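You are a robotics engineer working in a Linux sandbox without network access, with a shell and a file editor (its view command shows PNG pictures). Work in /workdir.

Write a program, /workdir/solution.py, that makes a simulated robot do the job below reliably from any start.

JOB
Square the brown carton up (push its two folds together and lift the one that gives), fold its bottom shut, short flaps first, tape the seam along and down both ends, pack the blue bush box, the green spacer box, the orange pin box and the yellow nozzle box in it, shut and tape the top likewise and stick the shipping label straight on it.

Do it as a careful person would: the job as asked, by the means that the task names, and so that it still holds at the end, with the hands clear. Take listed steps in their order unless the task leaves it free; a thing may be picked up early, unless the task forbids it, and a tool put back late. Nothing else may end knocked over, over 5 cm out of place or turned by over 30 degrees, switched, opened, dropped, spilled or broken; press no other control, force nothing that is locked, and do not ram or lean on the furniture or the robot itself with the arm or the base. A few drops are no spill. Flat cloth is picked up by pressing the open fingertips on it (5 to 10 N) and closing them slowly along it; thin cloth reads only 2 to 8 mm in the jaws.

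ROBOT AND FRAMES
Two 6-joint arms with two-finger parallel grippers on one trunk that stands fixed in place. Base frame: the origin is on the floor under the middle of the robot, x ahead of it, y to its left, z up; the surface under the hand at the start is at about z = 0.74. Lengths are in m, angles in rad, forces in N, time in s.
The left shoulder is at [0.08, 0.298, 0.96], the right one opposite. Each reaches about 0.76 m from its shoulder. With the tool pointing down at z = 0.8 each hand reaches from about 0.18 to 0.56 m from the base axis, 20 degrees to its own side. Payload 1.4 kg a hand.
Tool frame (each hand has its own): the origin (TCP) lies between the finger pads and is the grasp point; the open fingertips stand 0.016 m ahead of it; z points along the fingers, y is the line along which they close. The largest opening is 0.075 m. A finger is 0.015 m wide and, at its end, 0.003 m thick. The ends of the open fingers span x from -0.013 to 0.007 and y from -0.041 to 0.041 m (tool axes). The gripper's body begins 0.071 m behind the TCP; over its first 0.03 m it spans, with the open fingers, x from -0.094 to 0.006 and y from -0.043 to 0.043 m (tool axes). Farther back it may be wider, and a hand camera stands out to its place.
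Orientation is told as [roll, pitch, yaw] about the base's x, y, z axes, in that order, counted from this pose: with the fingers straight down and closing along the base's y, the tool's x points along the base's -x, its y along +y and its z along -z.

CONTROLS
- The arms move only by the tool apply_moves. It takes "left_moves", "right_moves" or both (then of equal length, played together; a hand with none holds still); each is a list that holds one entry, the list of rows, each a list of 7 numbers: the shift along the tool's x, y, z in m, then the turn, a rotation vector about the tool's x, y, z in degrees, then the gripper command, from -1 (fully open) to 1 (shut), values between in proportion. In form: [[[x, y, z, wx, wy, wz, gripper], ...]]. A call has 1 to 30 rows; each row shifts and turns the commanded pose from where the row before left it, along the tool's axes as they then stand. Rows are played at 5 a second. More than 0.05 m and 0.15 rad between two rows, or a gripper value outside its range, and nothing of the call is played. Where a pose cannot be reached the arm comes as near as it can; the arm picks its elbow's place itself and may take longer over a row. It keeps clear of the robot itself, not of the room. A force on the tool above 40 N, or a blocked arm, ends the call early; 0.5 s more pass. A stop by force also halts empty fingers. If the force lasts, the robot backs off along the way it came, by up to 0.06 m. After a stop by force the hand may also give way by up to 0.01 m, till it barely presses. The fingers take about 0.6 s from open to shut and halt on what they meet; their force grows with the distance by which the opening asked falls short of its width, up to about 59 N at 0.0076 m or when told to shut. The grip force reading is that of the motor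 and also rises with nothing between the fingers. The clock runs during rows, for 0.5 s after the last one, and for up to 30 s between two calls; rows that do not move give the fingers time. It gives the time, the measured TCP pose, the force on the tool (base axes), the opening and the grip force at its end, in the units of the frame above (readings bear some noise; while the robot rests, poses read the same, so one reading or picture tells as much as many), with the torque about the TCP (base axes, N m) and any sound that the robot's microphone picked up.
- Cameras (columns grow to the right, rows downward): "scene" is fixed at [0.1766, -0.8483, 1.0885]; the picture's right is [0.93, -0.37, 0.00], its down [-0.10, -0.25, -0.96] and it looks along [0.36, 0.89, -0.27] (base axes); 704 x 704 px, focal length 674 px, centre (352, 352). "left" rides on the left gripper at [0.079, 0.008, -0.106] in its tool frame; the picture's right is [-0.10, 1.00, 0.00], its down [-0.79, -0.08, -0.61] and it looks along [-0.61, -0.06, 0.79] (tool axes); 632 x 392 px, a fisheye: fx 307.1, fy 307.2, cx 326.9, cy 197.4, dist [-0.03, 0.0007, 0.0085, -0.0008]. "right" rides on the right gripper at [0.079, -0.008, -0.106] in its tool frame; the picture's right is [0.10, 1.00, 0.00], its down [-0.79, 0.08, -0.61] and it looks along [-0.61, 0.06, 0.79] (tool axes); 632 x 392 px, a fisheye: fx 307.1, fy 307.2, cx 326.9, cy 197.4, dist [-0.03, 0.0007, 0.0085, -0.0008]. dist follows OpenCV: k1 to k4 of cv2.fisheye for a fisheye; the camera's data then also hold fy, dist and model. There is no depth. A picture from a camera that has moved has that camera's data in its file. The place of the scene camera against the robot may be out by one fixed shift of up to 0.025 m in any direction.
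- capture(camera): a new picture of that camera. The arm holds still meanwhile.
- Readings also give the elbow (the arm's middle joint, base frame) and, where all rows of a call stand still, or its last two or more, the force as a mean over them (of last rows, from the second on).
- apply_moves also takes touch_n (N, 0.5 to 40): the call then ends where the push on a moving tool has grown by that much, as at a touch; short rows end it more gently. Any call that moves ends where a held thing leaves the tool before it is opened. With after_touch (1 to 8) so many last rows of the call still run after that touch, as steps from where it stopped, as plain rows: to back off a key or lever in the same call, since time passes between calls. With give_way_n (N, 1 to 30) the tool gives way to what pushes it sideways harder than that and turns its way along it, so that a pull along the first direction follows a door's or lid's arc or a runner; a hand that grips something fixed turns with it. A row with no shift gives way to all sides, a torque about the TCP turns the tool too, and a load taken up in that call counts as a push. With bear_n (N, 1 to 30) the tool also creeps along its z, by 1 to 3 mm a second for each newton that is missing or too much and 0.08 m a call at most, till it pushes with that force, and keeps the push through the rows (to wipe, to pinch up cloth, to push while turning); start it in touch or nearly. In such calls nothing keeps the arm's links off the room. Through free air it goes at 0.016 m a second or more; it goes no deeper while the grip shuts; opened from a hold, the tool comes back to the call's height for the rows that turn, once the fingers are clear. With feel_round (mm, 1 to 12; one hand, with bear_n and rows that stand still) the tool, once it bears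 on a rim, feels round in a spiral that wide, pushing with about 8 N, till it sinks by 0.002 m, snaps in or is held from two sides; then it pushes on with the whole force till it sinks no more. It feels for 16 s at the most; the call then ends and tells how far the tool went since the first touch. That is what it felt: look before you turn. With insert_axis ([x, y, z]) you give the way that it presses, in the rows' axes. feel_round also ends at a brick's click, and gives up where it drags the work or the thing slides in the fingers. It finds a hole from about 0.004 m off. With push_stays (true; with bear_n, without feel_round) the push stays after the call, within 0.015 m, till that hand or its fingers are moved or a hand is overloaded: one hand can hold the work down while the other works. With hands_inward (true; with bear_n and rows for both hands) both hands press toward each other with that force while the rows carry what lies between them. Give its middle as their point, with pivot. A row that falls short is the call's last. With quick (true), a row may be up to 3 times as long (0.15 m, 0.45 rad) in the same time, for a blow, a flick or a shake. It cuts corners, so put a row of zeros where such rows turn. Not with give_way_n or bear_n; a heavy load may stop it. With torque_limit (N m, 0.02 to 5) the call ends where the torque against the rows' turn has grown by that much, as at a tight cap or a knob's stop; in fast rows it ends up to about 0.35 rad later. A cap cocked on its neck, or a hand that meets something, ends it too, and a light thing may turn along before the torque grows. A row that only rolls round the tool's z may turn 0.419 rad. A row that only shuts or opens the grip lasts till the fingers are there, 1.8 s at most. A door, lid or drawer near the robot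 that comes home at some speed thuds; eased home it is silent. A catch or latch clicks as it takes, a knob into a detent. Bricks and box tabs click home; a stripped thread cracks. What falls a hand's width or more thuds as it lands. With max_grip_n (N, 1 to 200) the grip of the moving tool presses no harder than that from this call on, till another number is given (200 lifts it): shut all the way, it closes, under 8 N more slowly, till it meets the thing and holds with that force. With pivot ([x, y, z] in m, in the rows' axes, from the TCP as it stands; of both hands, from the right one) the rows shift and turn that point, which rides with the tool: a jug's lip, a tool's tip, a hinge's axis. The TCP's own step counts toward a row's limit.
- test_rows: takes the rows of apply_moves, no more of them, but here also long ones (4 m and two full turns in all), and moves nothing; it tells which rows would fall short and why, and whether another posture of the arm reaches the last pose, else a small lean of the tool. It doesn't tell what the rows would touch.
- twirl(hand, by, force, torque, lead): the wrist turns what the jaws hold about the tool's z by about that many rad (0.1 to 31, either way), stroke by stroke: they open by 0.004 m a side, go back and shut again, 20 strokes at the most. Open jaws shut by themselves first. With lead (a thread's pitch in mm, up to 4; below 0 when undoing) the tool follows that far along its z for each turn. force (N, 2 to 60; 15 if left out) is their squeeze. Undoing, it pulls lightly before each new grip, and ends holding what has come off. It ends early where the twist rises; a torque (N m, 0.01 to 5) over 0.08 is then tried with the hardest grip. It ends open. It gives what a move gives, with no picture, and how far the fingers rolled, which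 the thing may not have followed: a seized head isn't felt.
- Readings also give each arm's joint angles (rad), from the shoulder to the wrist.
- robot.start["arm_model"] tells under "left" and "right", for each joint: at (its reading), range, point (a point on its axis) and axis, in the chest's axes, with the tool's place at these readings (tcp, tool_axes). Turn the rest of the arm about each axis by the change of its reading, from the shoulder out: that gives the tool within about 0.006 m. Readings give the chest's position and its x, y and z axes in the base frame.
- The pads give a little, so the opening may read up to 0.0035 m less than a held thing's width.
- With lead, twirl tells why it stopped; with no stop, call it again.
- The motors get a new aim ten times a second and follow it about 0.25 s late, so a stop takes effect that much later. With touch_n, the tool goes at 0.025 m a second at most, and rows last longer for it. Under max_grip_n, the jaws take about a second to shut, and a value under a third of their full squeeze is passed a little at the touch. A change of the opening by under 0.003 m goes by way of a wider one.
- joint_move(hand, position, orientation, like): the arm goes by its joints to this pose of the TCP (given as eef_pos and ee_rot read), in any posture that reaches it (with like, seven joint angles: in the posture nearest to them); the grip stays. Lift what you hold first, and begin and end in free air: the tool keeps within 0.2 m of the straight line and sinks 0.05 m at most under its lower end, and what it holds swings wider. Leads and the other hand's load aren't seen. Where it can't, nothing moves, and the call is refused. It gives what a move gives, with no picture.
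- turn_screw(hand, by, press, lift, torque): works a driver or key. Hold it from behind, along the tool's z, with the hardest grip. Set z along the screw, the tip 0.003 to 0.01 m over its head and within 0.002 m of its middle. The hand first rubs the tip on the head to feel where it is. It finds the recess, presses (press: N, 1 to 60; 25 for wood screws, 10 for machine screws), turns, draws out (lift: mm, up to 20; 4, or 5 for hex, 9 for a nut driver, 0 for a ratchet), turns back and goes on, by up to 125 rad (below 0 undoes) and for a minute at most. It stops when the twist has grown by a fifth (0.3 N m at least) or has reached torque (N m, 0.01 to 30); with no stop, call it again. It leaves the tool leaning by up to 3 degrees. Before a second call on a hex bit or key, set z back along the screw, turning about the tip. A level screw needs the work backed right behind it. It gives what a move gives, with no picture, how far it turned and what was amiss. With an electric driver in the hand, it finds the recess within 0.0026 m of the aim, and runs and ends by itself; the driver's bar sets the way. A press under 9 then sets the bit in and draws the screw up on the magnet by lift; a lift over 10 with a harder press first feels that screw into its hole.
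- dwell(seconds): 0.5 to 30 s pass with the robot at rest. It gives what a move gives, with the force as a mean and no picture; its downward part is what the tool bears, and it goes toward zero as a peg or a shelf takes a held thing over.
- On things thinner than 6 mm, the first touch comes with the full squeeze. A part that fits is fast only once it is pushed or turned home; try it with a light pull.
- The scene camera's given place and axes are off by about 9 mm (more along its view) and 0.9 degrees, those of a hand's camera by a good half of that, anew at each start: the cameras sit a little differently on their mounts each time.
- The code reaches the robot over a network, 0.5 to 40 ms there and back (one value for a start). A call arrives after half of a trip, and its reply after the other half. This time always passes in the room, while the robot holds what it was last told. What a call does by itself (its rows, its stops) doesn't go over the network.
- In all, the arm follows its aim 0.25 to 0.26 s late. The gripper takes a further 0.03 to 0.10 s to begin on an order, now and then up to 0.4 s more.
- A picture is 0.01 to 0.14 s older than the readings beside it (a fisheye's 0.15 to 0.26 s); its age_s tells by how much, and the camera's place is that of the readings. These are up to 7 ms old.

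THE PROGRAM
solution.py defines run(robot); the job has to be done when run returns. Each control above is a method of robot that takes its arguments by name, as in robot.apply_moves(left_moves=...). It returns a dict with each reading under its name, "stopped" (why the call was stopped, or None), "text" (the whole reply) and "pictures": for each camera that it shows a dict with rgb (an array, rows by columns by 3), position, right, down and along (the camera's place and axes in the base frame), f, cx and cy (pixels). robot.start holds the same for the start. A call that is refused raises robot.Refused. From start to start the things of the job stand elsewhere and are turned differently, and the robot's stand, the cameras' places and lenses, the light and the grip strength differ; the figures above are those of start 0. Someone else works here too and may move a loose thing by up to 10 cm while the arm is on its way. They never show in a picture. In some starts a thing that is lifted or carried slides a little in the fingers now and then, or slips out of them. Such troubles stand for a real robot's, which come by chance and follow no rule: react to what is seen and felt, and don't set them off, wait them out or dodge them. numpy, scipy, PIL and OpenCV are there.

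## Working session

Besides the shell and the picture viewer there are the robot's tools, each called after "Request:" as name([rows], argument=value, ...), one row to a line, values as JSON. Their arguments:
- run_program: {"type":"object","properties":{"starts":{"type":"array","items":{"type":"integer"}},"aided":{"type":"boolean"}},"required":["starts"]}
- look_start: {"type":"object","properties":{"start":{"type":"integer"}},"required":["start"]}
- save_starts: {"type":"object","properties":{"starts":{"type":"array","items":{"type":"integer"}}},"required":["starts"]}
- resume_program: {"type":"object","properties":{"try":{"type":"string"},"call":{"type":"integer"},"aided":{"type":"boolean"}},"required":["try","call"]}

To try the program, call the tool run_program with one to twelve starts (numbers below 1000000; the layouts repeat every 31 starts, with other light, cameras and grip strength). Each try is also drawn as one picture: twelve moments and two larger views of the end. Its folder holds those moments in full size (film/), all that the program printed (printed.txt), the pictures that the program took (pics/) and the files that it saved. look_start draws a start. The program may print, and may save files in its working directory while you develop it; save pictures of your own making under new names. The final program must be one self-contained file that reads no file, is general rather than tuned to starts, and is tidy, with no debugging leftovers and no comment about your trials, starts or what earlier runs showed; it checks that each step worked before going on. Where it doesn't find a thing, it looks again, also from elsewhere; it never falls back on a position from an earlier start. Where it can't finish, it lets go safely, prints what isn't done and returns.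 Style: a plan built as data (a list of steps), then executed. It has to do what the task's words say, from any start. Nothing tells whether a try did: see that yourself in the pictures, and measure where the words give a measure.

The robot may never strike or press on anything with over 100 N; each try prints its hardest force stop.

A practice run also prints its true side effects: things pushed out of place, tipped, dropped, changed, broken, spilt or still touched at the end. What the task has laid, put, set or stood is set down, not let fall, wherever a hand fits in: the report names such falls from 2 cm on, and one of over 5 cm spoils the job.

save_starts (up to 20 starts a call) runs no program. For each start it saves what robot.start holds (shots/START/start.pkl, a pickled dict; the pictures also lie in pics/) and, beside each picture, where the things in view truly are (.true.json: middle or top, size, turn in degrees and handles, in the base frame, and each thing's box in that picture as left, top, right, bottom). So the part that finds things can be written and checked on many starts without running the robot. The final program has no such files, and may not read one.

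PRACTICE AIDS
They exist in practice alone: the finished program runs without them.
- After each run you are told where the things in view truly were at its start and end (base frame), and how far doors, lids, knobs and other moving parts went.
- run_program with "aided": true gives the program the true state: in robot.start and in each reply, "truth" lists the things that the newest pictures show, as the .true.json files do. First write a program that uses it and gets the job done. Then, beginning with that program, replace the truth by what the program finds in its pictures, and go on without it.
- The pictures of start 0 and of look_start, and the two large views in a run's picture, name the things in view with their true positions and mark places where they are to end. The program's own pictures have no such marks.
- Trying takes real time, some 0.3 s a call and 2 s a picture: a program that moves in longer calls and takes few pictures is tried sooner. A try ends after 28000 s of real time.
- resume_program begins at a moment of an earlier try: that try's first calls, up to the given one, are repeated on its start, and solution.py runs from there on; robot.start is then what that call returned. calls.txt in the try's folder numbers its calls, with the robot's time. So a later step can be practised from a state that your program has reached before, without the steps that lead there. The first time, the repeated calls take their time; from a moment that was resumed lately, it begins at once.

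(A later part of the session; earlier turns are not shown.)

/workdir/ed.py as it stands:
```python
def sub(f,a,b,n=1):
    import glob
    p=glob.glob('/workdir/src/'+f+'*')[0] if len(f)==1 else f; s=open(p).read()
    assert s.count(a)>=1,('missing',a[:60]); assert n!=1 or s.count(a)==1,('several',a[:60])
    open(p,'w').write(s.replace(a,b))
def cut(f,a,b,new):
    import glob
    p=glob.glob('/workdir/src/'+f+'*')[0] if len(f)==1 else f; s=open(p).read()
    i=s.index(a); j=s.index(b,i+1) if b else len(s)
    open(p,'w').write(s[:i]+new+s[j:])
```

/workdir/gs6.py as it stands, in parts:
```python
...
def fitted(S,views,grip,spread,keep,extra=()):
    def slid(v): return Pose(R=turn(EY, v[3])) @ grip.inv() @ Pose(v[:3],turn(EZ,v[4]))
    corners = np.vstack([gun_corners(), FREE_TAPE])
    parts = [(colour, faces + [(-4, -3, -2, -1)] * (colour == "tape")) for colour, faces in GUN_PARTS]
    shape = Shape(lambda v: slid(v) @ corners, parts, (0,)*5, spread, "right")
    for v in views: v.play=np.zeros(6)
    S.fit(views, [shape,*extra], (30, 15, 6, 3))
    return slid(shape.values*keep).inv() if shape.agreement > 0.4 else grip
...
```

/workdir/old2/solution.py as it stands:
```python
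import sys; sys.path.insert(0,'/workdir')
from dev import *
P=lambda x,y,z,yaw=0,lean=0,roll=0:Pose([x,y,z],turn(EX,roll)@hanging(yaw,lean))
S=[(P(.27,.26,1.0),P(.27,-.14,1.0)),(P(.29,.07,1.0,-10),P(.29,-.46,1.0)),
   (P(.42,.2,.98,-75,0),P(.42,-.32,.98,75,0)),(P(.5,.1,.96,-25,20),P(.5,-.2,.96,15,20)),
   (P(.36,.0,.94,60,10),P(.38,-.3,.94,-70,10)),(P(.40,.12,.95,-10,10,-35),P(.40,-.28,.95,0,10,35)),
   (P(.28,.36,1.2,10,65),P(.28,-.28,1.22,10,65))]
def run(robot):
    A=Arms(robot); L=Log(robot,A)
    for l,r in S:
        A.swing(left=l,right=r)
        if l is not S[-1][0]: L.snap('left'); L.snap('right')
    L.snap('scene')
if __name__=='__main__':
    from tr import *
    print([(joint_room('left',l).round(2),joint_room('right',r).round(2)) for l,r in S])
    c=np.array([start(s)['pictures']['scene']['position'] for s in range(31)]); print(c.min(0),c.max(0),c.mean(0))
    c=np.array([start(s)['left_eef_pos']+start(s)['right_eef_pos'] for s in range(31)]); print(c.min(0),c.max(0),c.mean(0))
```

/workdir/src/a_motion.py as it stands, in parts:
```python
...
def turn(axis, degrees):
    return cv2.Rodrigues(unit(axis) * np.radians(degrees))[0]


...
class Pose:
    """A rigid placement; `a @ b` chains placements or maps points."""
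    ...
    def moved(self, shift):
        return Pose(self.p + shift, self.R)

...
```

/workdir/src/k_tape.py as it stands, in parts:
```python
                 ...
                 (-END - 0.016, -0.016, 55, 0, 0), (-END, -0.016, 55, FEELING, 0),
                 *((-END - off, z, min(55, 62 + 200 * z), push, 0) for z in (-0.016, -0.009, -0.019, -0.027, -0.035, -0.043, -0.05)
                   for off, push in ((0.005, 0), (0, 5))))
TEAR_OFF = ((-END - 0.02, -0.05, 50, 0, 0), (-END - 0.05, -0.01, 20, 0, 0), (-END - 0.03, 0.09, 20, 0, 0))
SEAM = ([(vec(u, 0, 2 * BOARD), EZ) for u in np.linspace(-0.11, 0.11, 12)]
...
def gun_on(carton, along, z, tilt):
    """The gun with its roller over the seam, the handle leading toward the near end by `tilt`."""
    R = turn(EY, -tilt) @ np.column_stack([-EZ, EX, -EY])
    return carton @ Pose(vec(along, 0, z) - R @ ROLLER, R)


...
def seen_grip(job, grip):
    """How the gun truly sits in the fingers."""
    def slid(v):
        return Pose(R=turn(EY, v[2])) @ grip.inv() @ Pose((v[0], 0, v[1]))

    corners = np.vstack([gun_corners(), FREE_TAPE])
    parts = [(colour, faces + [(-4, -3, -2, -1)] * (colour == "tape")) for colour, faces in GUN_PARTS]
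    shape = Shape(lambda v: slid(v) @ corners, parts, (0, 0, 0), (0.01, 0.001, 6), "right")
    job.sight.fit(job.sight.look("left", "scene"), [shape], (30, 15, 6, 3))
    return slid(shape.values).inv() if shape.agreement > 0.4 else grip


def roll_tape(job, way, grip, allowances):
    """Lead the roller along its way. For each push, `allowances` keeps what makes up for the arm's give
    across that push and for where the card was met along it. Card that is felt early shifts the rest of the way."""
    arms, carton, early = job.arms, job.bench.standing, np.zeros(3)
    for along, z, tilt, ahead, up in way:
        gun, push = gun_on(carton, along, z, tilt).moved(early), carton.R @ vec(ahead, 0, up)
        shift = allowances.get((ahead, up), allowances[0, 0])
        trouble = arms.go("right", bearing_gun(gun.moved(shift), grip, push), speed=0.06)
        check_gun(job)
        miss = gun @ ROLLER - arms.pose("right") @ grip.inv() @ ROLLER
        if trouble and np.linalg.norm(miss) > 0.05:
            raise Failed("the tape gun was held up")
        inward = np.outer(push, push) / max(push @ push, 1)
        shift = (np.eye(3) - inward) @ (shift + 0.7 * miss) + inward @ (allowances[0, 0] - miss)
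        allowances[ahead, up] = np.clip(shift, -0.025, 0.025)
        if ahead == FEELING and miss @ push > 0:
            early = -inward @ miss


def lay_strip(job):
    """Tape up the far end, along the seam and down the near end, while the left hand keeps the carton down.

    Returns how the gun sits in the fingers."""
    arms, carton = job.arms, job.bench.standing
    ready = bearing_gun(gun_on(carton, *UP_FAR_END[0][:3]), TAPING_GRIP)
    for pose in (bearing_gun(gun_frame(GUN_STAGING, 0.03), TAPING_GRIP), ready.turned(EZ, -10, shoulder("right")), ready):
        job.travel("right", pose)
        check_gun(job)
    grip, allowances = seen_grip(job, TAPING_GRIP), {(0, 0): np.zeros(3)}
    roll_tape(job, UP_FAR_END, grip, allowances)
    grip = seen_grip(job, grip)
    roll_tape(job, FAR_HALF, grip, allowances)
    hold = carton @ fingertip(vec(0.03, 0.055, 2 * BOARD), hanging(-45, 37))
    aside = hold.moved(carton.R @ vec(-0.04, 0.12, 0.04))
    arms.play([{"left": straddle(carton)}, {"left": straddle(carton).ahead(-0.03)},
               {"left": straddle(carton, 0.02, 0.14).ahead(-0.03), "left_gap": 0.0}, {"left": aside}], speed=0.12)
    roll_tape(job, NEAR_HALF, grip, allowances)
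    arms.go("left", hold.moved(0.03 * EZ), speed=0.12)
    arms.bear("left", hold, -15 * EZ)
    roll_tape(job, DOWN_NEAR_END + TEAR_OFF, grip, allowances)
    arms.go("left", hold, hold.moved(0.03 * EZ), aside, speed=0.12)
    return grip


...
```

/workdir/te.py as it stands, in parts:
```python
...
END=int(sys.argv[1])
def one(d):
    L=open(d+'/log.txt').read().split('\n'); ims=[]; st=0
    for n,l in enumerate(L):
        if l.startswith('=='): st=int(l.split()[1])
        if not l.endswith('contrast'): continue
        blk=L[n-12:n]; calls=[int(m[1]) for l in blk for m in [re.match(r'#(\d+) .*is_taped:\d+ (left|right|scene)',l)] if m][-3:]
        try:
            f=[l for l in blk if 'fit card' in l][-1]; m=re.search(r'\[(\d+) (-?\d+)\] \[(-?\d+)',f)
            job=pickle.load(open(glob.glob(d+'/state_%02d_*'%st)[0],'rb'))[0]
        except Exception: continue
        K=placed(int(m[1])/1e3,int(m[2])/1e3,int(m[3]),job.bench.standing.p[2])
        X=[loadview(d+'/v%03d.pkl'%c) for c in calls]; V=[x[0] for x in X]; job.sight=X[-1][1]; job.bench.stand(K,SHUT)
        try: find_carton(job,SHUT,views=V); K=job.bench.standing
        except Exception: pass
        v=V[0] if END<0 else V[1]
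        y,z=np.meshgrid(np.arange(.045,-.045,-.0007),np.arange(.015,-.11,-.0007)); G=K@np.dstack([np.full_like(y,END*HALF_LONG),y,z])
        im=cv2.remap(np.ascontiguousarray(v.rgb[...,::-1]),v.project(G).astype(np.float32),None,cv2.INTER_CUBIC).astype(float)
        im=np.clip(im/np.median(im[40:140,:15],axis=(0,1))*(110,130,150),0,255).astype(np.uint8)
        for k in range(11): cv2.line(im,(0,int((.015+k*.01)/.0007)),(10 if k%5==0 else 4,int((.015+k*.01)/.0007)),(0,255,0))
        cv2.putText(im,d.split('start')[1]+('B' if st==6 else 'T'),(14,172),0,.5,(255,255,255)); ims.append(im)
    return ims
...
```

```bash
cd /workdir && cat > e.py <<'EOF'
from ed import *
sub('k','''                 *((-END - off, z, min(55, 62 + 200 * z), push, 0) for z in (-0.016, -0.009, -0.019, -0.027, -0.035, -0.043, -0.05)
                   for off, push in ((0.005, 0), (0, 5))))
''','''                 *((-END - off, z, tilt, push, 0) for z, tilt in ((-0.008, 55), (-0.02, 55), (-0.033, 55), (-0.045, 53))
                   for off, push in ((0.005, 0), (0, 5))))
# Each dab on the near end turns the gun a little in the fingers; so far the roller creeps sideways from step to step.
CREEP = 0.0007
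''')
cut('k','''    def slid(v):
        return Pose(R=turn(EY, v[2]))''','''    corners = np.vstack''','''    def slid(v):
        return Pose(R=turn(EY, v[3])) @ grip.inv() @ Pose(v[:3], turn(EZ, v[4]))

''')
sub('k','parts, (0, 0, 0), (0.01, 0.001, 6), "right")','parts, np.zeros(5), (0.01, 0.008, 0.001, 6, 2), "right")')
sub('k','def roll_tape(job, way, grip, allowances):','def roll_tape(job, way, grip, allowances, creep=0.0):')
sub('k','''    for along, z, tilt, ahead, up in way:
        gun, push = gun_on(carton, along, z, tilt).moved(early), carton''','''    for count, (along, z, tilt, ahead, up) in enumerate(way):
        gun, push = gun_on(carton @ Pose(count * creep * EY), along, z, tilt).moved(early), carton''')
sub('k','DOWN_NEAR_END + TEAR_OFF, grip, allowances)','DOWN_NEAR_END + TEAR_OFF, grip, allowances, CREEP)')
EOF
python3 e.py; python3 gs5.py 109 108; sed -i 's/is_taped:\\d+ (left|right|scene)/is_taped:\\d+ (left|right|scene)/; s/blk=L\[n-12:n\]/blk=L[n-24:n]/' te.py; grep -B6 -m1 contrast runs/109_start177/log.txt | cut -c1-100
```

```text
108_1002 B1[0 3] B2[0 2] T1[0 -3] T2[0 1]
108_1006 B1[1 -9] B2[1 -7] T1[2 -11] T2[2 -6]
108_1009 B1[0 7] B2[0 3] T1[0 2] T2[0 4]
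108_1040 B1[1 6] B2[0 6] B1[0 5] B2[0 6] T1[0 6] T2[0 6] T1[0 5] T2[0 5]
109_1006 B1[3 -14] B2[2 -12] T1[2 -10] T2[1 -8]
109_1009 B1[0 0] B2[0 3] T1[0 2] T2[0 2] T1[0 3] T2[0 3] T1[0 0] T2[0 3]
109_1040 B1[0 6] B2[0 7] T1[-1 6] T2[0 5] T1[-1 6] T2[0 7] T1[-2 8] T2[-1 6]
109_177 B1[2 4] B2[2 5] B1[3 5] B2[2 5] T1[3 5] T2[1 7] T1[2 2] T2[2 7] T1[1 7] T2[2 4] T1[3 3] T2[3 5]
109_182 B1[-1 2] B2[0 3] T1[0 2] T2[0 2]
109_185 B1[0 -1] B2[-1 2] T1[-1 0] T2[-1 -1]
[0 0 2] [1 4 5]
#321 t497 is_taped:306>travel:78 |r [590 -351 939] F[8 -4 2] w75.0 c[446 -153 876] t90 in[482 -74 92
#322 t499 is_taped:306>travel:78 |r [622 -296 976] F[-6 2 -2] w75.0 c[446 -153 876] t90 in[482 -74 9
#323 t499 tape_seam:326>is_taped:307 left
#324 t499 tape_seam:326>is_taped:307 right
#325 t499 tape_seam:326>is_taped:307 scene
   fit card [482 -68] [-24.0, 0.0, 90.0, 91.0, 90.0, 88.0, -1.0, -1.0, -2.0, -0.0] a0.83 n435
2.12 2.09 2.00 2.09 2.10 2.11 2.08 2.11 2.07 2.13 2.14 2.20 1.76 1.78 1.75 1.72 1.74 1.73 1.76 1.79 
```

```bash
cd /workdir && ls; cat build.sh; wc -l src/*.py; cat src/k_tape.py
```

```text
__pycache__
anch.pk
b1.py
b2.py
b3.py
b4.py
b5.py
b6.py
b7.py
benches.pk
build.sh
camerr.pk
dev.py
drop_exp.py
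e.py
ed.py
final.py
fl.sh
g.py
good_101.py
good_107.py
gs.py
gs2.py
gs3.py
gs4.py
gs5.py
gs6.py
h.py
ins.py
it.py
k1.py
lay.png
lay.py
lay2.py
layouts.pk
lf.sh
lg.sh
lg2.py
lg3.py
lg4.py
m.png
m1.png
m2.png
matches.pk
mont.py
mv.py
o1.txt
o2.txt
old
old2
p1.py
p2.py
p3.py
p4.py
p5.py
p6.py
p7.py
parked.pk
ph.sh
pics
rows.pk
runs
s1.py
s2.py
s3.py
s4.py
shots
sim.py
solution.py
src
src_102
src_103
src_106
src_107
start0
t.py
t1.py
t2.py
t3.py
t4.py
t5.py
te.py
te2.py
tr.py
tz.py
v.sh
z.png
#!/bin/bash
cd /workdir; cat src/*.py > final.py; python3 -m py_compile final.py && cp final.py solution.py; wc solution.py
   379 src/a_motion.py
    88 src/b_camera.py
   232 src/c_fit.py
   155 src/d_things.py
    70 src/e_poses.py
   190 src/f_bench.py
   194 src/g_job.py
   118 src/h_boxes.py
   329 src/i_carton.py
   212 src/j_flaps.py
   331 src/k_tape.py
    47 src/l_pack.py
   189 src/m_label.py
    36 src/z_plan.py
  2570 total


GUN_GRIPS = [Pose((along, 0, -0.008), hanging(yaw, lean)) for along, yaw, lean in (
    (0.035, 0, 30), (0.035, 0, 45), (0.035, 0, 10), (0, 0, 47), (-0.035, 0, 47), (0, 180, 12), (-0.035, 180, 28), (0.04, 180, -11))]
TAPING_GRIP = GUN_GRIPS[-1]
# Skew and roll with which the handle can be met; the closing fingers turn it into line.
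GUN_TWISTS = sorted(product((0, -20, 20, -38, 38), (0, -15, 15, -28, 28)), key=lambda twist: np.hypot(twist[0], 1.5 * twist[1]))
GUN_WEIGHT, GUN_MIDDLE = 5.0 * EZ, vec(0.1, 0.01, 0)
GUN_GAP = 0.07
# The gun is carried level as far as here, so that it does not swing out over the far part of the table.
GUN_STAGING = placed(0.5, -0.5, 150)
# What to look at, and from where, for a gun that has slipped out.
GUN_LOOKOUTS = (((0.58, -0.38), (0.4, -0.48, 1.02)), ((0.42, -0.48), (0.3, -0.5, 1.0)), ((0.6, -0.25), (0.5, -0.48, 0.98)))
GUN_BALLS = np.vstack([chain((-0.045, 0, 0, 0.016), (0.06, 0, 0, 0.016), 5),
                       [(*(HUB + turn(EZ, a) @ vec(0.033, 0, 0)), 0.026) for a in range(0, 360, 45)],
                       *(chain((0.185, 0, z, 0.013), (*ROLLER[:2], z, 0.013), 3) for z in (-0.013, 0.013))])
ROLLER_RADIUS = 0.012
FREE_TAPE = ((0.225, -0.039, -0.024), (0.225, -0.039, 0.024), (0.179, 0.05, 0.024), (0.179, 0.05, -0.024))
FEELING = 2.5
END, TOP = HALF_LONG + ROLLER_RADIUS, 2 * BOARD + ROLLER_RADIUS

# The roller's way: along the seam, height, the gun's tilt, and its push along the seam and upward.
UP_FAR_END = ((END + 0.03, 0.03, 10, 0, 0), (END + 0.025, -0.041, 3, 0, 0), (END + 0.008, -0.041, 3, 0, 0),
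              *((END, z, 3, -5, 0) for z in (-0.041, -0.041, -0.036, -0.025, -0.014, -0.003, 0.007)),
              (END + 0.005, 0.011, 3, 0, 0), (END, TOP + 0.015, 10, 0, 0))
FAR_HALF = ((0.119, TOP + 0.012, 15, 0, 0), *((u, TOP, 15, 0, -7) for u in (0.116, 0.112, *np.linspace(0.104, 0.03, 6))))
NEAR_HALF = tuple((u, TOP, tilt, 0, -7) for u, tilt in np.linspace((0.015, 17), (-0.115, 45), 9))
DOWN_NEAR_END = ((-0.125, TOP + 0.012, 48, 0, 0), (-END - 0.028, TOP + 0.004, 52, 0, 0), (-END - 0.028, -0.014, 55, 0, 0),
                 (-END - 0.016, -0.016, 55, 0, 0), (-END, -0.016, 55, FEELING, 0),
                 *((-END - off, z, tilt, push, 0) for z, tilt in ((-0.008, 55), (-0.02, 55), (-0.033, 55), (-0.045, 53))
                   for off, push in ((0.005, 0), (0, 5))))
# Each dab on the near end turns the gun a little in the fingers; so far the roller creeps sideways from step to step.
CREEP = 0.0007
TEAR_OFF = ((-END - 0.02, -0.05, 50, 0, 0), (-END - 0.05, -0.01, 20, 0, 0), (-END - 0.03, 0.09, 20, 0, 0))
SEAM = ([(vec(u, 0, 2 * BOARD), EZ) for u in np.linspace(-0.11, 0.11, 12)]
        + [(vec(end * HALF_LONG, 0, z), end * EX) for end in (-1, 1) for z in np.linspace(-0.008, -0.042, 18)])


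class Slipped(Exception):
    """The tape gun has left the fingers."""


def gun_frame(place, lift=0.0):
    return place.moved((GUN_HEIGHT + lift) * EZ)


def bearing_gun(gun, grip, push=(0, 0, 0)):
    """What to command so that the gun stands at its pose while its roller pushes."""
    return loaded("right", gun @ grip, GUN_WEIGHT + push, gun @ ROLLER, np.cross(gun.R @ (GUN_MIDDLE - ROLLER), GUN_WEIGHT))


def gun_on(carton, along, z, tilt):
    """The gun with its roller over the seam, the handle leading toward the near end by `tilt`."""
    R = turn(EY, -tilt) @ np.column_stack([-EZ, EX, -EY])
    return carton @ Pose(vec(along, 0, z) - R @ ROLLER, R)


def holds_gun(job):
    return 0.014 < job.arms.width("right") < 0.028


def check_gun(job):
    if not holds_gun(job):
        raise Slipped


def gun_reach(grip, *places):
    return min(joint_room("right", backed_off(gun_frame(place) @ grip, distance)) for place in places for distance in (0, 0.07))


def gun_rest(bench):
    """A place near the gun where it can be taken the way round that taping needs."""
    obstacles = bench.obstacles("gun", "handle", "table", "carton") + [standing_block(bench.work, 0.035)]

    def merit(place):
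        reach = min(gun_reach(grip, place) for grip in (GUN_GRIPS[0], TAPING_GRIP))
        room = min(thing.clearance(carried(gun_frame(place), GUN_BALLS)) for thing in obstacles)
        shift, angle = bench.gun.apart(place)
        return min(reach, 0.2) + 5 * min(room, 0.03, place.p[0] - bench.edge) - 0.5 * shift - 0.03 * angle

    return max((bench.gun.moved(vec(x, y, 0)).turned(EZ, angle) for angle in range(0, 91, 10)
                for x in (0, -0.03, 0.03, -0.07, -0.12, -0.17) for y in (0, -0.04, -0.08, 0.04, 0.08)), key=merit)


def take_gun(job, take, grip):
    """Grip and lift the gun; False where it has been moved meanwhile or does not stay in the fingers."""
    arms, bench = job.arms, job.bench
    job.travel("right", backed_off(gun_frame(bench.gun) @ take, 0.09), GUN_GAP)
    bench.gun = job.find("gun", "right", bench.gun)
    pose = gun_frame(bench.gun) @ take
    if not arms.aim("right").is_near(backed_off(pose, 0.09), 0.02, 0.15):
        return False
    bench.gun_home = bench.gun_home or bench.gun
    if not arms.go("right", backed_off(pose, 0.05), pose, speed=0.1):
        arms.play([{"right_gap": 0.0, "rows": 5}], max_grip_n=200)
    if holds_gun(job):
        arms.go("right", *(bearing_gun(pose.moved(z * EZ) @ grip.inv(), grip) for z in (0, 0.012)), speed=0.08)
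    if not holds_gun(job):
        arms.play([{"right_gap": GUN_GAP, "rows": 3}, {"right": backed_off(pose, 0.07)}])
        return False
    bench.gun_taken, bench.gun, job.loads["right"] = (bench.gun, grip), None, carried(grip.inv(), GUN_BALLS)
    return True


def find_fallen_gun(job):
    """How the gun has come to rest on the table, looked for from one place after the other."""
    bench, views = job.bench, []
    layers = [(colour, 0.05, weight, grown((0, 0, 0, 0), 0.04)) for colour, weight in (("tape", 1), ("red", 1), ("white", -1))]
    for target, place in GUN_LOOKOUTS:
        job.travel("right", watching("right", vec(*target, TABLE), vec(*place))[0], OPENING)
        views += job.sight.look("right", "scene")
        for some in (views, views[-2:-1]):
            x, y, _ = search(some, layers, (bench.edge + 0.04, bench.edge + 0.45, bench.roll.p[1] + 0.08, -0.1), [0])[0]
            shapes = [fallen_gun_shape(x, y, yaw, *pitch) for yaw in range(0, 360, 30) for pitch in ((), (15,))]
            for shape in shapes:
                job.sight.fit(views[-2:], [shape], (30, 15, 6, 3))
            best = max(shapes, key=lambda shape: shape.agreement * shape.agreeing)
            if best.agreement > 0.5:
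                return fallen_gun(*best.values)
    raise Failed("the tape gun is not to be seen")


def reaching(points, gap, obstacles):
    """Poses that put the right fingertips on the points, each as upright as the arm and the obstacles allow."""
    ways = list(product((20, 30, 40, 50, 60), (0, 20, -20, 40, -40)))
    return [first_good(((margin("right", pose, gap, obstacles), pose) for pose in
                        (fingertip(point, hanging(bearing("right", point) + aside, lean)) for lean, aside in ways)), 0.012)[1]
            for point in points]


def tip_gun(job, gun):
    """Push over a gun that stands on its roll, so that it lies hub up."""
    start, = reaching([gun @ (HUB + 0.055 * EZ) + 0.035 * EZ], 0.0, job.bench.obstacles())
    job.travel("right", start, 0.0)
    job.arms.go("right", start.moved(-0.085 * gun.R[:, 2]), start.moved(0.05 * EZ), speed=0.06)


def drag_gun(job, gun):
    """Pinch the knob of the hub and draw the lying gun to the free part of the table."""
    arms, knob = job.arms, gun @ (HUB + 0.026 * EZ)
    free = vec(max(0.44, job.bench.edge + 0.13), -0.47, knob[2])
    start, end = reaching([knob, free], 0.045, job.bench.obstacles("gun", "handle"))
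    job.travel("right", start.moved(0.04 * EZ), 0.045)
    met = arms.bear("right", start, -4 * EZ)
    end = end.moved(met.p - start.p)
    arms.play([{"right_gap": 0.0, "rows": 5}, *({"right": loaded("right", met.toward(end, share), -4 * EZ)} for share in (0.3, 0.6, 1))],
              speed=0.06, max_grip_n=15)
    arms.play([{"right_gap": 0.045, "rows": 3}, {"right": arms.pose("right").moved(0.06 * EZ)}])


def recover_gun(job):
    """Bring a gun that has slipped out to lie flat with its handle in reach."""
    for attempt in range(6):
        gun = find_fallen_gun(job)
        job.bench.gun = gun @ Pose(-GUN_HEIGHT * EZ)
        if gun.R[2, 2] < 0.5:
            tip_gun(job, gun)
        elif np.linalg.norm((gun.p - shoulder("right"))[:2]) > 0.58 and attempt < 5:
            drag_gun(job, gun)
        else:
            return
    raise Failed("the tape gun cannot be laid flat again")


def lay_gun(job, place, grip):
    """Carry the gun to its place, lower it and let go; one that has slipped out is recovered."""
    arms, bench, pose = job.arms, job.bench, gun_frame(place) @ grip
    moves = (partial(job.travel, "right", bearing_gun(gun_frame(place, 0.04), grip)),
             partial(arms.go, "right", bearing_gun(gun_frame(place, 0.015), grip), speed=0.1),
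             partial(arms.go, "right", bearing_gun(gun_frame(place), grip), pose, touch_n=12))
    for move in moves:
        if holds_gun(job):
            move()
    job.loads["right"] = None
    if holds_gun(job):
        arms.play([{"right_gap": GUN_GAP, "rows": 4}, {"right": backed_off(pose, 0.09)}], speed=0.1)
        bench.gun = place
    else:
        arms.play([{"right_gap": OPENING, "rows": 4}])
        recover_gun(job)


def gun_stage(bench, goal):
    """How to take the gun, how it then sits, and the place on the way to the goal up to which that grip reaches."""
    obstacles = bench.obstacles("gun", "handle", "table")
    stops = {share: bench.gun.toward(goal, share[1]).moved((share[0] - share[1]) * (goal.p - bench.gun.p))
             for share in product((1, 0.7, 0.4), (1, 0.75, 0.5, 0.25, 0))}
    stops = {share: stop for share, stop in stops.items()
             if share == (1, 1) or min(thing.clearance(carried(gun_frame(stop), GUN_BALLS)) for thing in obstacles) > 0.01}

    def lack(place, grip):
        poses = [backed_off(gun_frame(place) @ grip, distance) for distance in (0, 0.07)]
        return max(6 * max(0.3 - joint_room("right", pose), 0) + 200 * max(0.012 - clearance("right", pose, GUN_GAP, obstacles), 0)
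                   for pose in poses)

    def stages():
        for number, grip in enumerate(GUN_GRIPS):
            gain, stop = first_good(((sum(share) - lack(stop, grip), stop) for share, stop in stops.items()), 2)
            takes = ((grip.turned(EX, roll).turned(EZ, skew), np.hypot(skew, 1.5 * roll)) for skew, roll in GUN_TWISTS)
            ease, take = first_good(((-twist / 100 - lack(bench.gun, take), take) for take, twist in takes), 0)
            yield gain + ease - 0.01 * number, (take, grip, stop)

    return first_good(stages(), 1.9)[1]


def move_gun(job, goal):
    """Bring the lying gun to a place, in stages where no one grip reaches all the way."""
    bench = job.bench
    for attempt in range(8):
        if bench.gun.is_near(goal, *vec(0.016, 0.15) * (1 + attempt / 7)):
            return
        take, grip, stop = gun_stage(bench, goal)
        if take_gun(job, take, grip):
            lay_gun(job, stop, grip)
            bench.gun = job.find("gun", "right", bench.gun)
    raise Failed("the tape gun cannot be brought to its place")


def ready_gun(job):
    """Take the gun the way round that taping needs; returns where it lay."""
    bench = job.bench
    for _ in range(5):
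        if joint_room("right", gun_frame(bench.gun) @ TAPING_GRIP) < 0.05:
            move_gun(job, gun_rest(bench))
        if take_gun(job, TAPING_GRIP, TAPING_GRIP):
            return bench.gun_taken[0]
    raise Failed("the tape gun cannot be taken")


def return_gun(job):
    move_gun(job, job.bench.gun_home)


def seen_grip(job, grip):
    """How the gun truly sits in the fingers."""
    def slid(v):
        return Pose(R=turn(EY, v[3])) @ grip.inv() @ Pose(v[:3], turn(EZ, v[4]))

    corners = np.vstack([gun_corners(), FREE_TAPE])
    parts = [(colour, faces + [(-4, -3, -2, -1)] * (colour == "tape")) for colour, faces in GUN_PARTS]
    shape = Shape(lambda v: slid(v) @ corners, parts, np.zeros(5), (0.01, 0.008, 0.001, 6, 2), "right")
    job.sight.fit(job.sight.look("left", "scene"), [shape], (30, 15, 6, 3))
    return slid(shape.values).inv() if shape.agreement > 0.4 else grip


def roll_tape(job, way, grip, allowances, creep=0.0):
    """Lead the roller along its way. For each push, `allowances` keeps what makes up for the arm's give
    across that push and for where the card was met along it. Card that is felt early shifts the rest of the way."""
    arms, carton, early = job.arms, job.bench.standing, np.zeros(3)
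    for count, (along, z, tilt, ahead, up) in enumerate(way):
        gun, push = gun_on(carton @ Pose(count * creep * EY), along, z, tilt).moved(early), carton.R @ vec(ahead, 0, up)
        shift = allowances.get((ahead, up), allowances[0, 0])
        trouble = arms.go("right", bearing_gun(gun.moved(shift), grip, push), speed=0.06)
        check_gun(job)
        miss = gun @ ROLLER - arms.pose("right") @ grip.inv() @ ROLLER
        if trouble and np.linalg.norm(miss) > 0.05:
            raise Failed("the tape gun was held up")
        inward = np.outer(push, push) / max(push @ push, 1)
        shift = (np.eye(3) - inward) @ (shift + 0.7 * miss) + inward @ (allowances[0, 0] - miss)
        allowances[ahead, up] = np.clip(shift, -0.025, 0.025)
        if ahead == FEELING and miss @ push > 0:
            early = -inward @ miss


def lay_strip(job):
    """Tape up the far end, along the seam and down the near end, while the left hand keeps the carton down.

    Returns how the gun sits in the fingers."""
    arms, carton = job.arms, job.bench.standing
    ready = bearing_gun(gun_on(carton, *UP_FAR_END[0][:3]), TAPING_GRIP)
    for pose in (bearing_gun(gun_frame(GUN_STAGING, 0.03), TAPING_GRIP), ready.turned(EZ, -10, shoulder("right")), ready):
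        job.travel("right", pose)
        check_gun(job)
    grip, allowances = seen_grip(job, TAPING_GRIP), {(0, 0): np.zeros(3)}
    roll_tape(job, UP_FAR_END, grip, allowances)
    grip = seen_grip(job, grip)
    roll_tape(job, FAR_HALF, grip, allowances)
    hold = carton @ fingertip(vec(0.03, 0.055, 2 * BOARD), hanging(-45, 37))
    aside = hold.moved(carton.R @ vec(-0.04, 0.12, 0.04))
    arms.play([{"left": straddle(carton)}, {"left": straddle(carton).ahead(-0.03)},
               {"left": straddle(carton, 0.02, 0.14).ahead(-0.03), "left_gap": 0.0}, {"left": aside}], speed=0.12)
    roll_tape(job, NEAR_HALF, grip, allowances)
    arms.go("left", hold.moved(0.03 * EZ), speed=0.12)
    arms.bear("left", hold, -15 * EZ)
    roll_tape(job, DOWN_NEAR_END + TEAR_OFF, grip, allowances, CREEP)
    arms.go("left", hold, hold.moved(0.03 * EZ), aside, speed=0.12)
    return grip


def tape_contrast(views, carton, point, outward):
    """How many times as strongly coloured the seam is there as the card beside it; None where it is not seen."""
    row = carton @ (point + np.outer((-0.05, -0.04, 0.04, 0.05, -0.012, -0.004, 0.004, 0.012), EY))
    for view in sorted(views, key=lambda v: -unit(v.pose.p - row[0]) @ carton.R @ outward):
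        pixels = view.project(row)
        clear = sample(view.hidden | ~view.mask("card"), pixels, 1) == 0
        colour = sample(view.saturation * view.value, pixels)
        if unit(view.pose.p - row[0]) @ carton.R @ outward > 0.15 and clear[:4].sum() > 1 and clear[4:].sum() > 1:
            return np.median(colour[4:][clear[4:]]) / max(np.median(colour[:4][clear[:4]]), 0.01)
    return None


def is_taped(job, depth):
    """Look at the seam and so far down both ends, from further places as long as a stretch is hidden."""
    bench, views = job.bench, []
    for left, right in (((-0.17, 0.06, 0.09), (0.22, -0.15, 0.06)), ((-0.12, 0.12, 0.15), (0.14, -0.13, 0.14))):
        for h, place in zip(HANDS, (left, right)):
            target = bench.standing @ vec(-0.05 * SIDE[h], 0, 0)
            job.travel(h, watching(h, target, bench.standing @ place)[0], OPENING)
        views += job.sight.look(*HANDS, "scene")
        find_carton(job, SHUT, SPRUNG[-1], views=views)
        contrasts = [tape_contrast(views, bench.standing, point, outward) for point, outward in SEAM if point[2] > -depth]
        if None not in contrasts:
            break
    seen = [contrast for contrast in contrasts if contrast is not None]
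    return min(bench.flaps[1::2]) > 75 and len(seen) > 0.7 * len(contrasts) and min(seen) > 1.2


def tape_seam(job):
    """Lay a strip, and a further one where the gun slips out or the strip does not cover the seam."""
    for depth in (0.05, 0.05, 0.03, 0.03, 0.03):
        astride, place, grip = job.arms.aim("left"), ready_gun(job), TAPING_GRIP
        with suppress(Slipped):
            grip = lay_strip(job)
        lay_gun(job, place, grip)
        move_gun(job, place)
        if astride.apart(job.arms.aim("left"))[0] < 0.001 and is_held_shut(job):
            continue
        if is_taped(job, depth):
            return
        fold_flaps(job)
    raise Failed("the tape does not cover the seam")
```

```bash
cd /workdir && cp -r src src_110 && cat solution.py && cat te.py && ls runs | tail -8
```

```text
import sys; sys.path.insert(0,'/workdir')
from dev import *
def run(robot): trace_gun(); harness(robot)
import sys,json,re; sys.path.insert(0,'/workdir')
from dev import *
from multiprocessing import Pool
END=int(sys.argv[1])
def one(d):
    L=open(d+'/log.txt').read().split('\n'); ims=[]; st=0
    for n,l in enumerate(L):
        if l.startswith('=='): st=int(l.split()[1])
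        if not l.endswith('contrast'): continue
        blk=L[n-24:n]; calls=[int(m[1]) for l in blk for m in [re.match(r'#(\d+) .*is_taped:\d+ (left|right|scene)',l)] if m][-3:]
        try:
            f=[l for l in blk if 'fit card' in l][-1]; m=re.search(r'\[(\d+) (-?\d+)\] \[(-?\d+)',f)
            job=pickle.load(open(glob.glob(d+'/state_%02d_*'%st)[0],'rb'))[0]
        except Exception: continue
        K=placed(int(m[1])/1e3,int(m[2])/1e3,int(m[3]),job.bench.standing.p[2])
        X=[loadview(d+'/v%03d.pkl'%c) for c in calls]; V=[x[0] for x in X]; job.sight=X[-1][1]; job.bench.stand(K,SHUT)
        try: find_carton(job,SHUT,views=V); K=job.bench.standing
        except Exception: pass
        v=V[0] if END<0 else V[1]
        y,z=np.meshgrid(np.arange(.045,-.045,-.0007),np.arange(.015,-.11,-.0007)); G=K@np.dstack([np.full_like(y,END*HALF_LONG),y,z])
        im=cv2.remap(np.ascontiguousarray(v.rgb[...,::-1]),v.project(G).astype(np.float32),None,cv2.INTER_CUBIC).astype(float)
        im=np.clip(im/np.median(im[40:140,:15],axis=(0,1))*(110,130,150),0,255).astype(np.uint8)
        for k in range(11): cv2.line(im,(0,int((.015+k*.01)/.0007)),(10 if k%5==0 else 4,int((.015+k*.01)/.0007)),(0,255,0))
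        cv2.putText(im,d.split('start')[1]+('B' if st==6 else 'T'),(14,172),0,.5,(255,255,255)); ims.append(im)
    return ims
if __name__=='__main__':
    I=sum(Pool(6).map(one,sorted(sum([glob.glob('runs/%s_*'%r) for r in sys.argv[2:]],[]))),[])
    I+=[I[0]*0]*(-len(I)%14); cv2.imwrite('m.png',np.vstack([np.hstack(I[i:i+14]) for i in range(0,len(I),14)]))
108_start1009
108_start1040
109_start1006
109_start1009
109_start1040
109_start177
109_start182
109_start185
```

Request:
run_program(starts=[1009,1040,177,174,1006,185,2000,2001,2002,2003], aided=true)

```text
start 1009: the program ran to its end; ended at 1014 s after 639 calls; force stops 0; side effects: none; picture: runs/110_start1009/film.png
truly, at the start (base frame, m): brown carton middle [0.448, -0.19, 0.742], turned -62.0 degrees; blue bush box middle [0.32, 0.007, 0.759], turned -47.0 degrees; brown carton inside top [0.409, -0.211, 0.828], turned -62.0 degrees; green spacer box middle [0.341, 0.112, 0.757], turned -100.0 degrees; orange pin box middle [0.432, 0.05, 0.755], turned -172.0 degrees; yellow nozzle box middle [0.633, -0.106, 0.758], turned 93.0 degrees; shipping label middle [0.55, 0.047, 0.815], turned -77.0 degrees; brown carton left bottom flap middle [0.352, -0.202, 0.749], turned to 0.0 degrees (shut 90.0, open 0.0); brown carton front bottom flap middle [0.365, -0.235, 0.742], turned to 0.0 degrees (shut 90.0, open 0.0); brown carton left wall middle [0.431, -0.159, 0.749], turned to 2.0 degrees (shut 90.0, open 0.0); brown carton back bottom flap middle [0.446, -0.384, 0.752], turned to 0.0 degrees (shut 90.0, open 0.0); notes bin middle [0.47, 0.265, 0.802], turned -90.0 degrees; brown carton left top flap middle [0.511, -0.117, 0.749], turned to 0.0 degrees (shut 90.0, open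 0.0); brown carton front top flap middle [0.531, -0.146, 0.742], turned to 0.0 degrees (shut 90.0, open 0.0); brown carton back wall middle [0.528, -0.34, 0.752], turned to 178.0 degrees (shut 90.0, open 0.0); brown carton right bottom flap middle [0.466, -0.414, 0.745], turned to -0.0 degrees (shut 90.0, open 0.0)
truly, at the end (base frame, m): brown carton middle [0.368, -0.211, 0.792], turned 153.0 degrees; brown carton inside top [0.407, -0.133, 0.748], turned 153.0 degrees; shipping label middle [0.388, -0.168, 0.845], turned -118.0 degrees; brown carton front top flap middle [0.387, -0.172, 0.843], turned to 90.2 degrees (shut 90.0, open 0.0); brown carton right top flap middle [0.336, -0.097, 0.835], turned to 95.9 degrees (shut 90.0, open 0.0); notes bin middle [0.47, 0.265, 0.802], turned -90.0 degrees; brown carton left top flap middle [0.476, -0.169, 0.839], turned to 89.9 degrees (shut 90.0, open 0.0); brown carton back top flap middle [0.425, -0.093, 0.843], turned to 90.1 degrees (shut 90.0, open 0.0); brown carton right wall middle [0.297, -0.078, 0.792], turned to 89.1 degrees (shut 90.0, open 0.0); brown carton front bottom flap middle [0.387, -0.172, 0.742], turned to 90.0 degrees (shut 90.0, open 0.0); brown carton left wall middle [0.515, -0.188, 0.792], turned to 89.1 degrees (shut 90.0, open 0.0); brown carton back wall middle [0.444, -0.055, 0.792], turned to 90.9 degrees (shut 90.0, open 0.0)
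truly, parts that move: brown carton left bottom flap turns from 90 (shut) to 0 (open) degrees: 0 at the start, 0 to 159.9 on the way, 89.7 at the end; brown carton front bottom flap turns from 90 (shut) to 0 (open) degrees: 0 at the start, -1.9 to 90.3 on the way, 90 at the end; brown carton left wall turns from 90 (shut) to 0 (open) degrees: 2 at the start, 2 to 135 on the way, 89.1 at the end; brown carton back bottom flap turns from 90 (shut) to 0 (open) degrees: 0 at the start, 0 to 90.3 on the way, 90 at the end; brown carton left top flap turns from 90 (shut) to 0 (open) degrees: 0 at the start, -0.2 to 100.8 on the way, 89.9 at the end; brown carton front top flap turns from 90 (shut) to 0 (open) degrees: 0 at the start, -1.1 to 90.3 on the way, 90.2 at the end; brown carton back wall turns from 90 (shut) to 0 (open) degrees: 178 at the start, 45 to 178 on the way, 90.9 at the end; brown carton right bottom flap turns from 90 (shut) to 0 (open) degrees: -0 at the start, -0 to 99.3 on the way, 89.7 at the end
0#21 1#56 2#86 3#104 4#115 5#211 6#297 7#338 8#349 9#367 10#385 11#404 12#422 13#518 14#593 15#604 16#634 17#639 DONE 639 [388 -168 845] [-2 -34 5] [76 114 0] y-1.4 t0 [0.844, 0.845] tip [-327 362 170] w74.9

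start 1040: the program ran to its end; ended at 1010 s after 638 calls; force stops 0; side effects: none; picture: runs/110_start1040/film.png
truly, at the start (base frame, m): brown carton middle [0.448, -0.19, 0.742], turned -62.0 degrees; blue bush box middle [0.32, 0.007, 0.759], turned -47.0 degrees; brown carton inside top [0.409, -0.211, 0.828], turned -62.0 degrees; green spacer box middle [0.341, 0.112, 0.757], turned -100.0 degrees; orange pin box middle [0.432, 0.05, 0.755], turned -172.0 degrees; yellow nozzle box middle [0.633, -0.106, 0.758], turned 93.0 degrees; shipping label middle [0.55, 0.047, 0.815], turned -77.0 degrees; brown carton front bottom flap middle [0.365, -0.235, 0.742], turned to 0.0 degrees (shut 90.0, open 0.0); brown carton left bottom flap middle [0.352, -0.202, 0.749], turned to 0.0 degrees (shut 90.0, open 0.0); brown carton back bottom flap middle [0.446, -0.384, 0.752], turned to 0.0 degrees (shut 90.0, open 0.0); brown carton left wall middle [0.431, -0.159, 0.749], turned to 2.0 degrees (shut 90.0, open 0.0); brown carton right bottom flap middle [0.466, -0.414, 0.745], turned to -0.0 degrees (shut 90.0, open 0.0); brown carton back wall middle [0.528, -0.34, 0.752], turned to 178.0 degrees (shut 90.0, open 0.0); brown carton right wall middle [0.545, -0.371, 0.745], turned to 2.0 degrees (shut 90.0, open 0.0); brown carton left top flap middle [0.511, -0.117, 0.749], turned to 0.0 degrees (shut 90.0, open 0.0); brown carton front top flap middle [0.531, -0.146, 0.742], turned to 0.0 degrees (shut 90.0, open 0.0)
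truly, at the end (base frame, m): brown carton middle [0.375, -0.204, 0.792], turned 155.0 degrees; brown carton inside top [0.411, -0.125, 0.748], turned 155.0 degrees; shipping label middle [0.394, -0.158, 0.845], turned -116.0 degrees; brown carton front top flap middle [0.393, -0.165, 0.843], turned to 90.2 degrees (shut 90.0, open 0.0); notes bin middle [0.469, 0.268, 0.802], turned -91.0 degrees; brown carton right top flap middle [0.338, -0.09, 0.835], turned to 95.5 degrees (shut 90.0, open 0.0); brown carton left top flap middle [0.48, -0.158, 0.839], turned to 89.9 degrees (shut 90.0, open 0.0); brown carton back top flap middle [0.426, -0.084, 0.843], turned to 90.1 degrees (shut 90.0, open 0.0); brown carton right wall middle [0.299, -0.073, 0.792], turned to 88.4 degrees (shut 90.0, open 0.0); brown carton front bottom flap middle [0.393, -0.165, 0.742], turned to 90.0 degrees (shut 90.0, open 0.0); brown carton left wall middle [0.52, -0.176, 0.792], turned to 88.4 degrees (shut 90.0, open 0.0); brown carton back wall middle [0.444, -0.045, 0.792], turned to 91.6 degrees (shut 90.0, open 0.0); red tape gun middle [0.428, -0.653, 0.769], turned 4.0 degrees
truly, parts that move: brown carton front bottom flap turns from 90 (shut) to 0 (open) degrees: 0 at the start, -4.1 to 90.3 on the way, 90 at the end; brown carton left bottom flap turns from 90 (shut) to 0 (open) degrees: 0 at the start, 0 to 160.6 on the way, 89.7 at the end; brown carton back bottom flap turns from 90 (shut) to 0 (open) degrees: 0 at the start, -1.5 to 90.3 on the way, 90 at the end; brown carton left wall turns from 90 (shut) to 0 (open) degrees: 2 at the start, 2 to 135 on the way, 88.4 at the end; brown carton right bottom flap turns from 90 (shut) to 0 (open) degrees: -0 at the start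, -0 to 101 on the way, 89.7 at the end; brown carton back wall turns from 90 (shut) to 0 (open) degrees: 178 at the start, 45 to 178 on the way, 91.6 at the end; brown carton right wall turns from 90 (shut) to 0 (open) degrees: 2 at the start, 2 to 135 on the way, 88.4 at the end; brown carton left top flap turns from 90 (shut) to 0 (open) degrees: 0 at the start, -1.8 to 100 on the way, 89.9 at the end
0#21 1#56 2#86 3#105 4#116 5#212 6#298 7#338 8#349 9#367 10#385 11#403 12#422 13#518 14#593 15#604 16#633 17#638 DONE 638 [394 -158 845] [0 -33 5] [76 114 0] y-1.1 t0 [0.845, 0.845] tip [-314 358 164] w75.0

start 177: the program ran to its end; ended at 562 s after 335 calls; force stops 0; side effects: pk carton left is still touched; picture: runs/110_start177/film.png
truly, at the start (base frame, m): blue bush box middle [0.431, 0.242, 0.759], turned 151.0 degrees; brown carton inside top [0.432, -0.206, 0.828], turned -79.0 degrees; green spacer box middle [0.573, 0.008, 0.757], turned 175.0 degrees; orange pin box middle [0.557, 0.134, 0.755], turned 170.0 degrees; yellow nozzle box middle [0.737, -0.049, 0.758], turned 84.0 degrees; shipping label middle [0.726, 0.076, 0.815], turned -96.0 degrees; brown carton left bottom flap middle [0.381, -0.18, 0.749], turned to 0.0 degrees (shut 90.0, open 0.0); brown carton front bottom flap middle [0.384, -0.215, 0.742], turned to 0.0 degrees (shut 90.0, open 0.0); brown carton left wall middle [0.469, -0.163, 0.749], turned to 2.0 degrees (shut 90.0, open 0.0); brown carton back bottom flap middle [0.415, -0.382, 0.752], turned to 0.0 degrees (shut 90.0, open 0.0); brown carton left top flap middle [0.558, -0.146, 0.749], turned to 0.0 degrees (shut 90.0, open 0.0); brown carton front top flap middle [0.568, -0.18,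 0.742], turned to 0.0 degrees (shut 90.0, open 0.0); brown carton right bottom flap middle [0.426, -0.416, 0.745], turned to -0.0 degrees (shut 90.0, open 0.0); brown carton back wall middle [0.508, -0.365, 0.752], turned to 178.0 degrees (shut 90.0, open 0.0); brown carton right wall middle [0.514, -0.399, 0.745], turned to 2.0 degrees (shut 90.0, open 0.0)
truly, at the end (base frame, m): brown carton middle [0.291, -0.174, 0.858], turned 2.0 degrees; blue bush box middle [0.431, 0.242, 0.759], turned 151.0 degrees; brown carton inside top [0.267, -0.088, 0.896], turned 2.0 degrees; green spacer box middle [0.393, 0.164, 0.757], turned -121.0 degrees; orange pin box middle [0.398, 0.326, 0.755], turned 115.0 degrees; yellow nozzle box middle [0.513, 0.13, 0.758], turned 88.0 degrees; shipping label middle [0.726, 0.076, 0.815], turned -96.0 degrees; brown carton back bottom flap middle [0.267, -0.044, 0.902], turned to 89.9 degrees (shut 90.0, open 0.0); brown carton back wall middle [0.29, -0.001, 0.857], turned to 91.4 degrees (shut 90.0, open 0.0); brown carton right bottom flap middle [0.336, -0.085, 0.937], turned to 89.7 degrees (shut 90.0, open 0.0); brown carton front bottom flap middle [0.265, -0.131, 0.901], turned to 90.0 degrees (shut 90.0, open 0.0); brown carton right wall middle [0.397, -0.084, 0.917], turned to 88.6 degrees (shut 90.0, open 0.0); brown carton back top flap middle [0.336, 0.0, 0.775], turned to -0.3 degrees (shut 90.0, open 0.0); brown carton right top flap middle [0.44, -0.085, 0.838], turned to 1.1 degrees (shut 90.0, open 0.0); brown carton left wall middle [0.184, -0.09, 0.798], turned to 88.6 degrees (shut 90.0, open 0.0); brown carton front top flap middle [0.336, -0.174, 0.776], turned to 0.3 degrees (shut 90.0, open 0.0)
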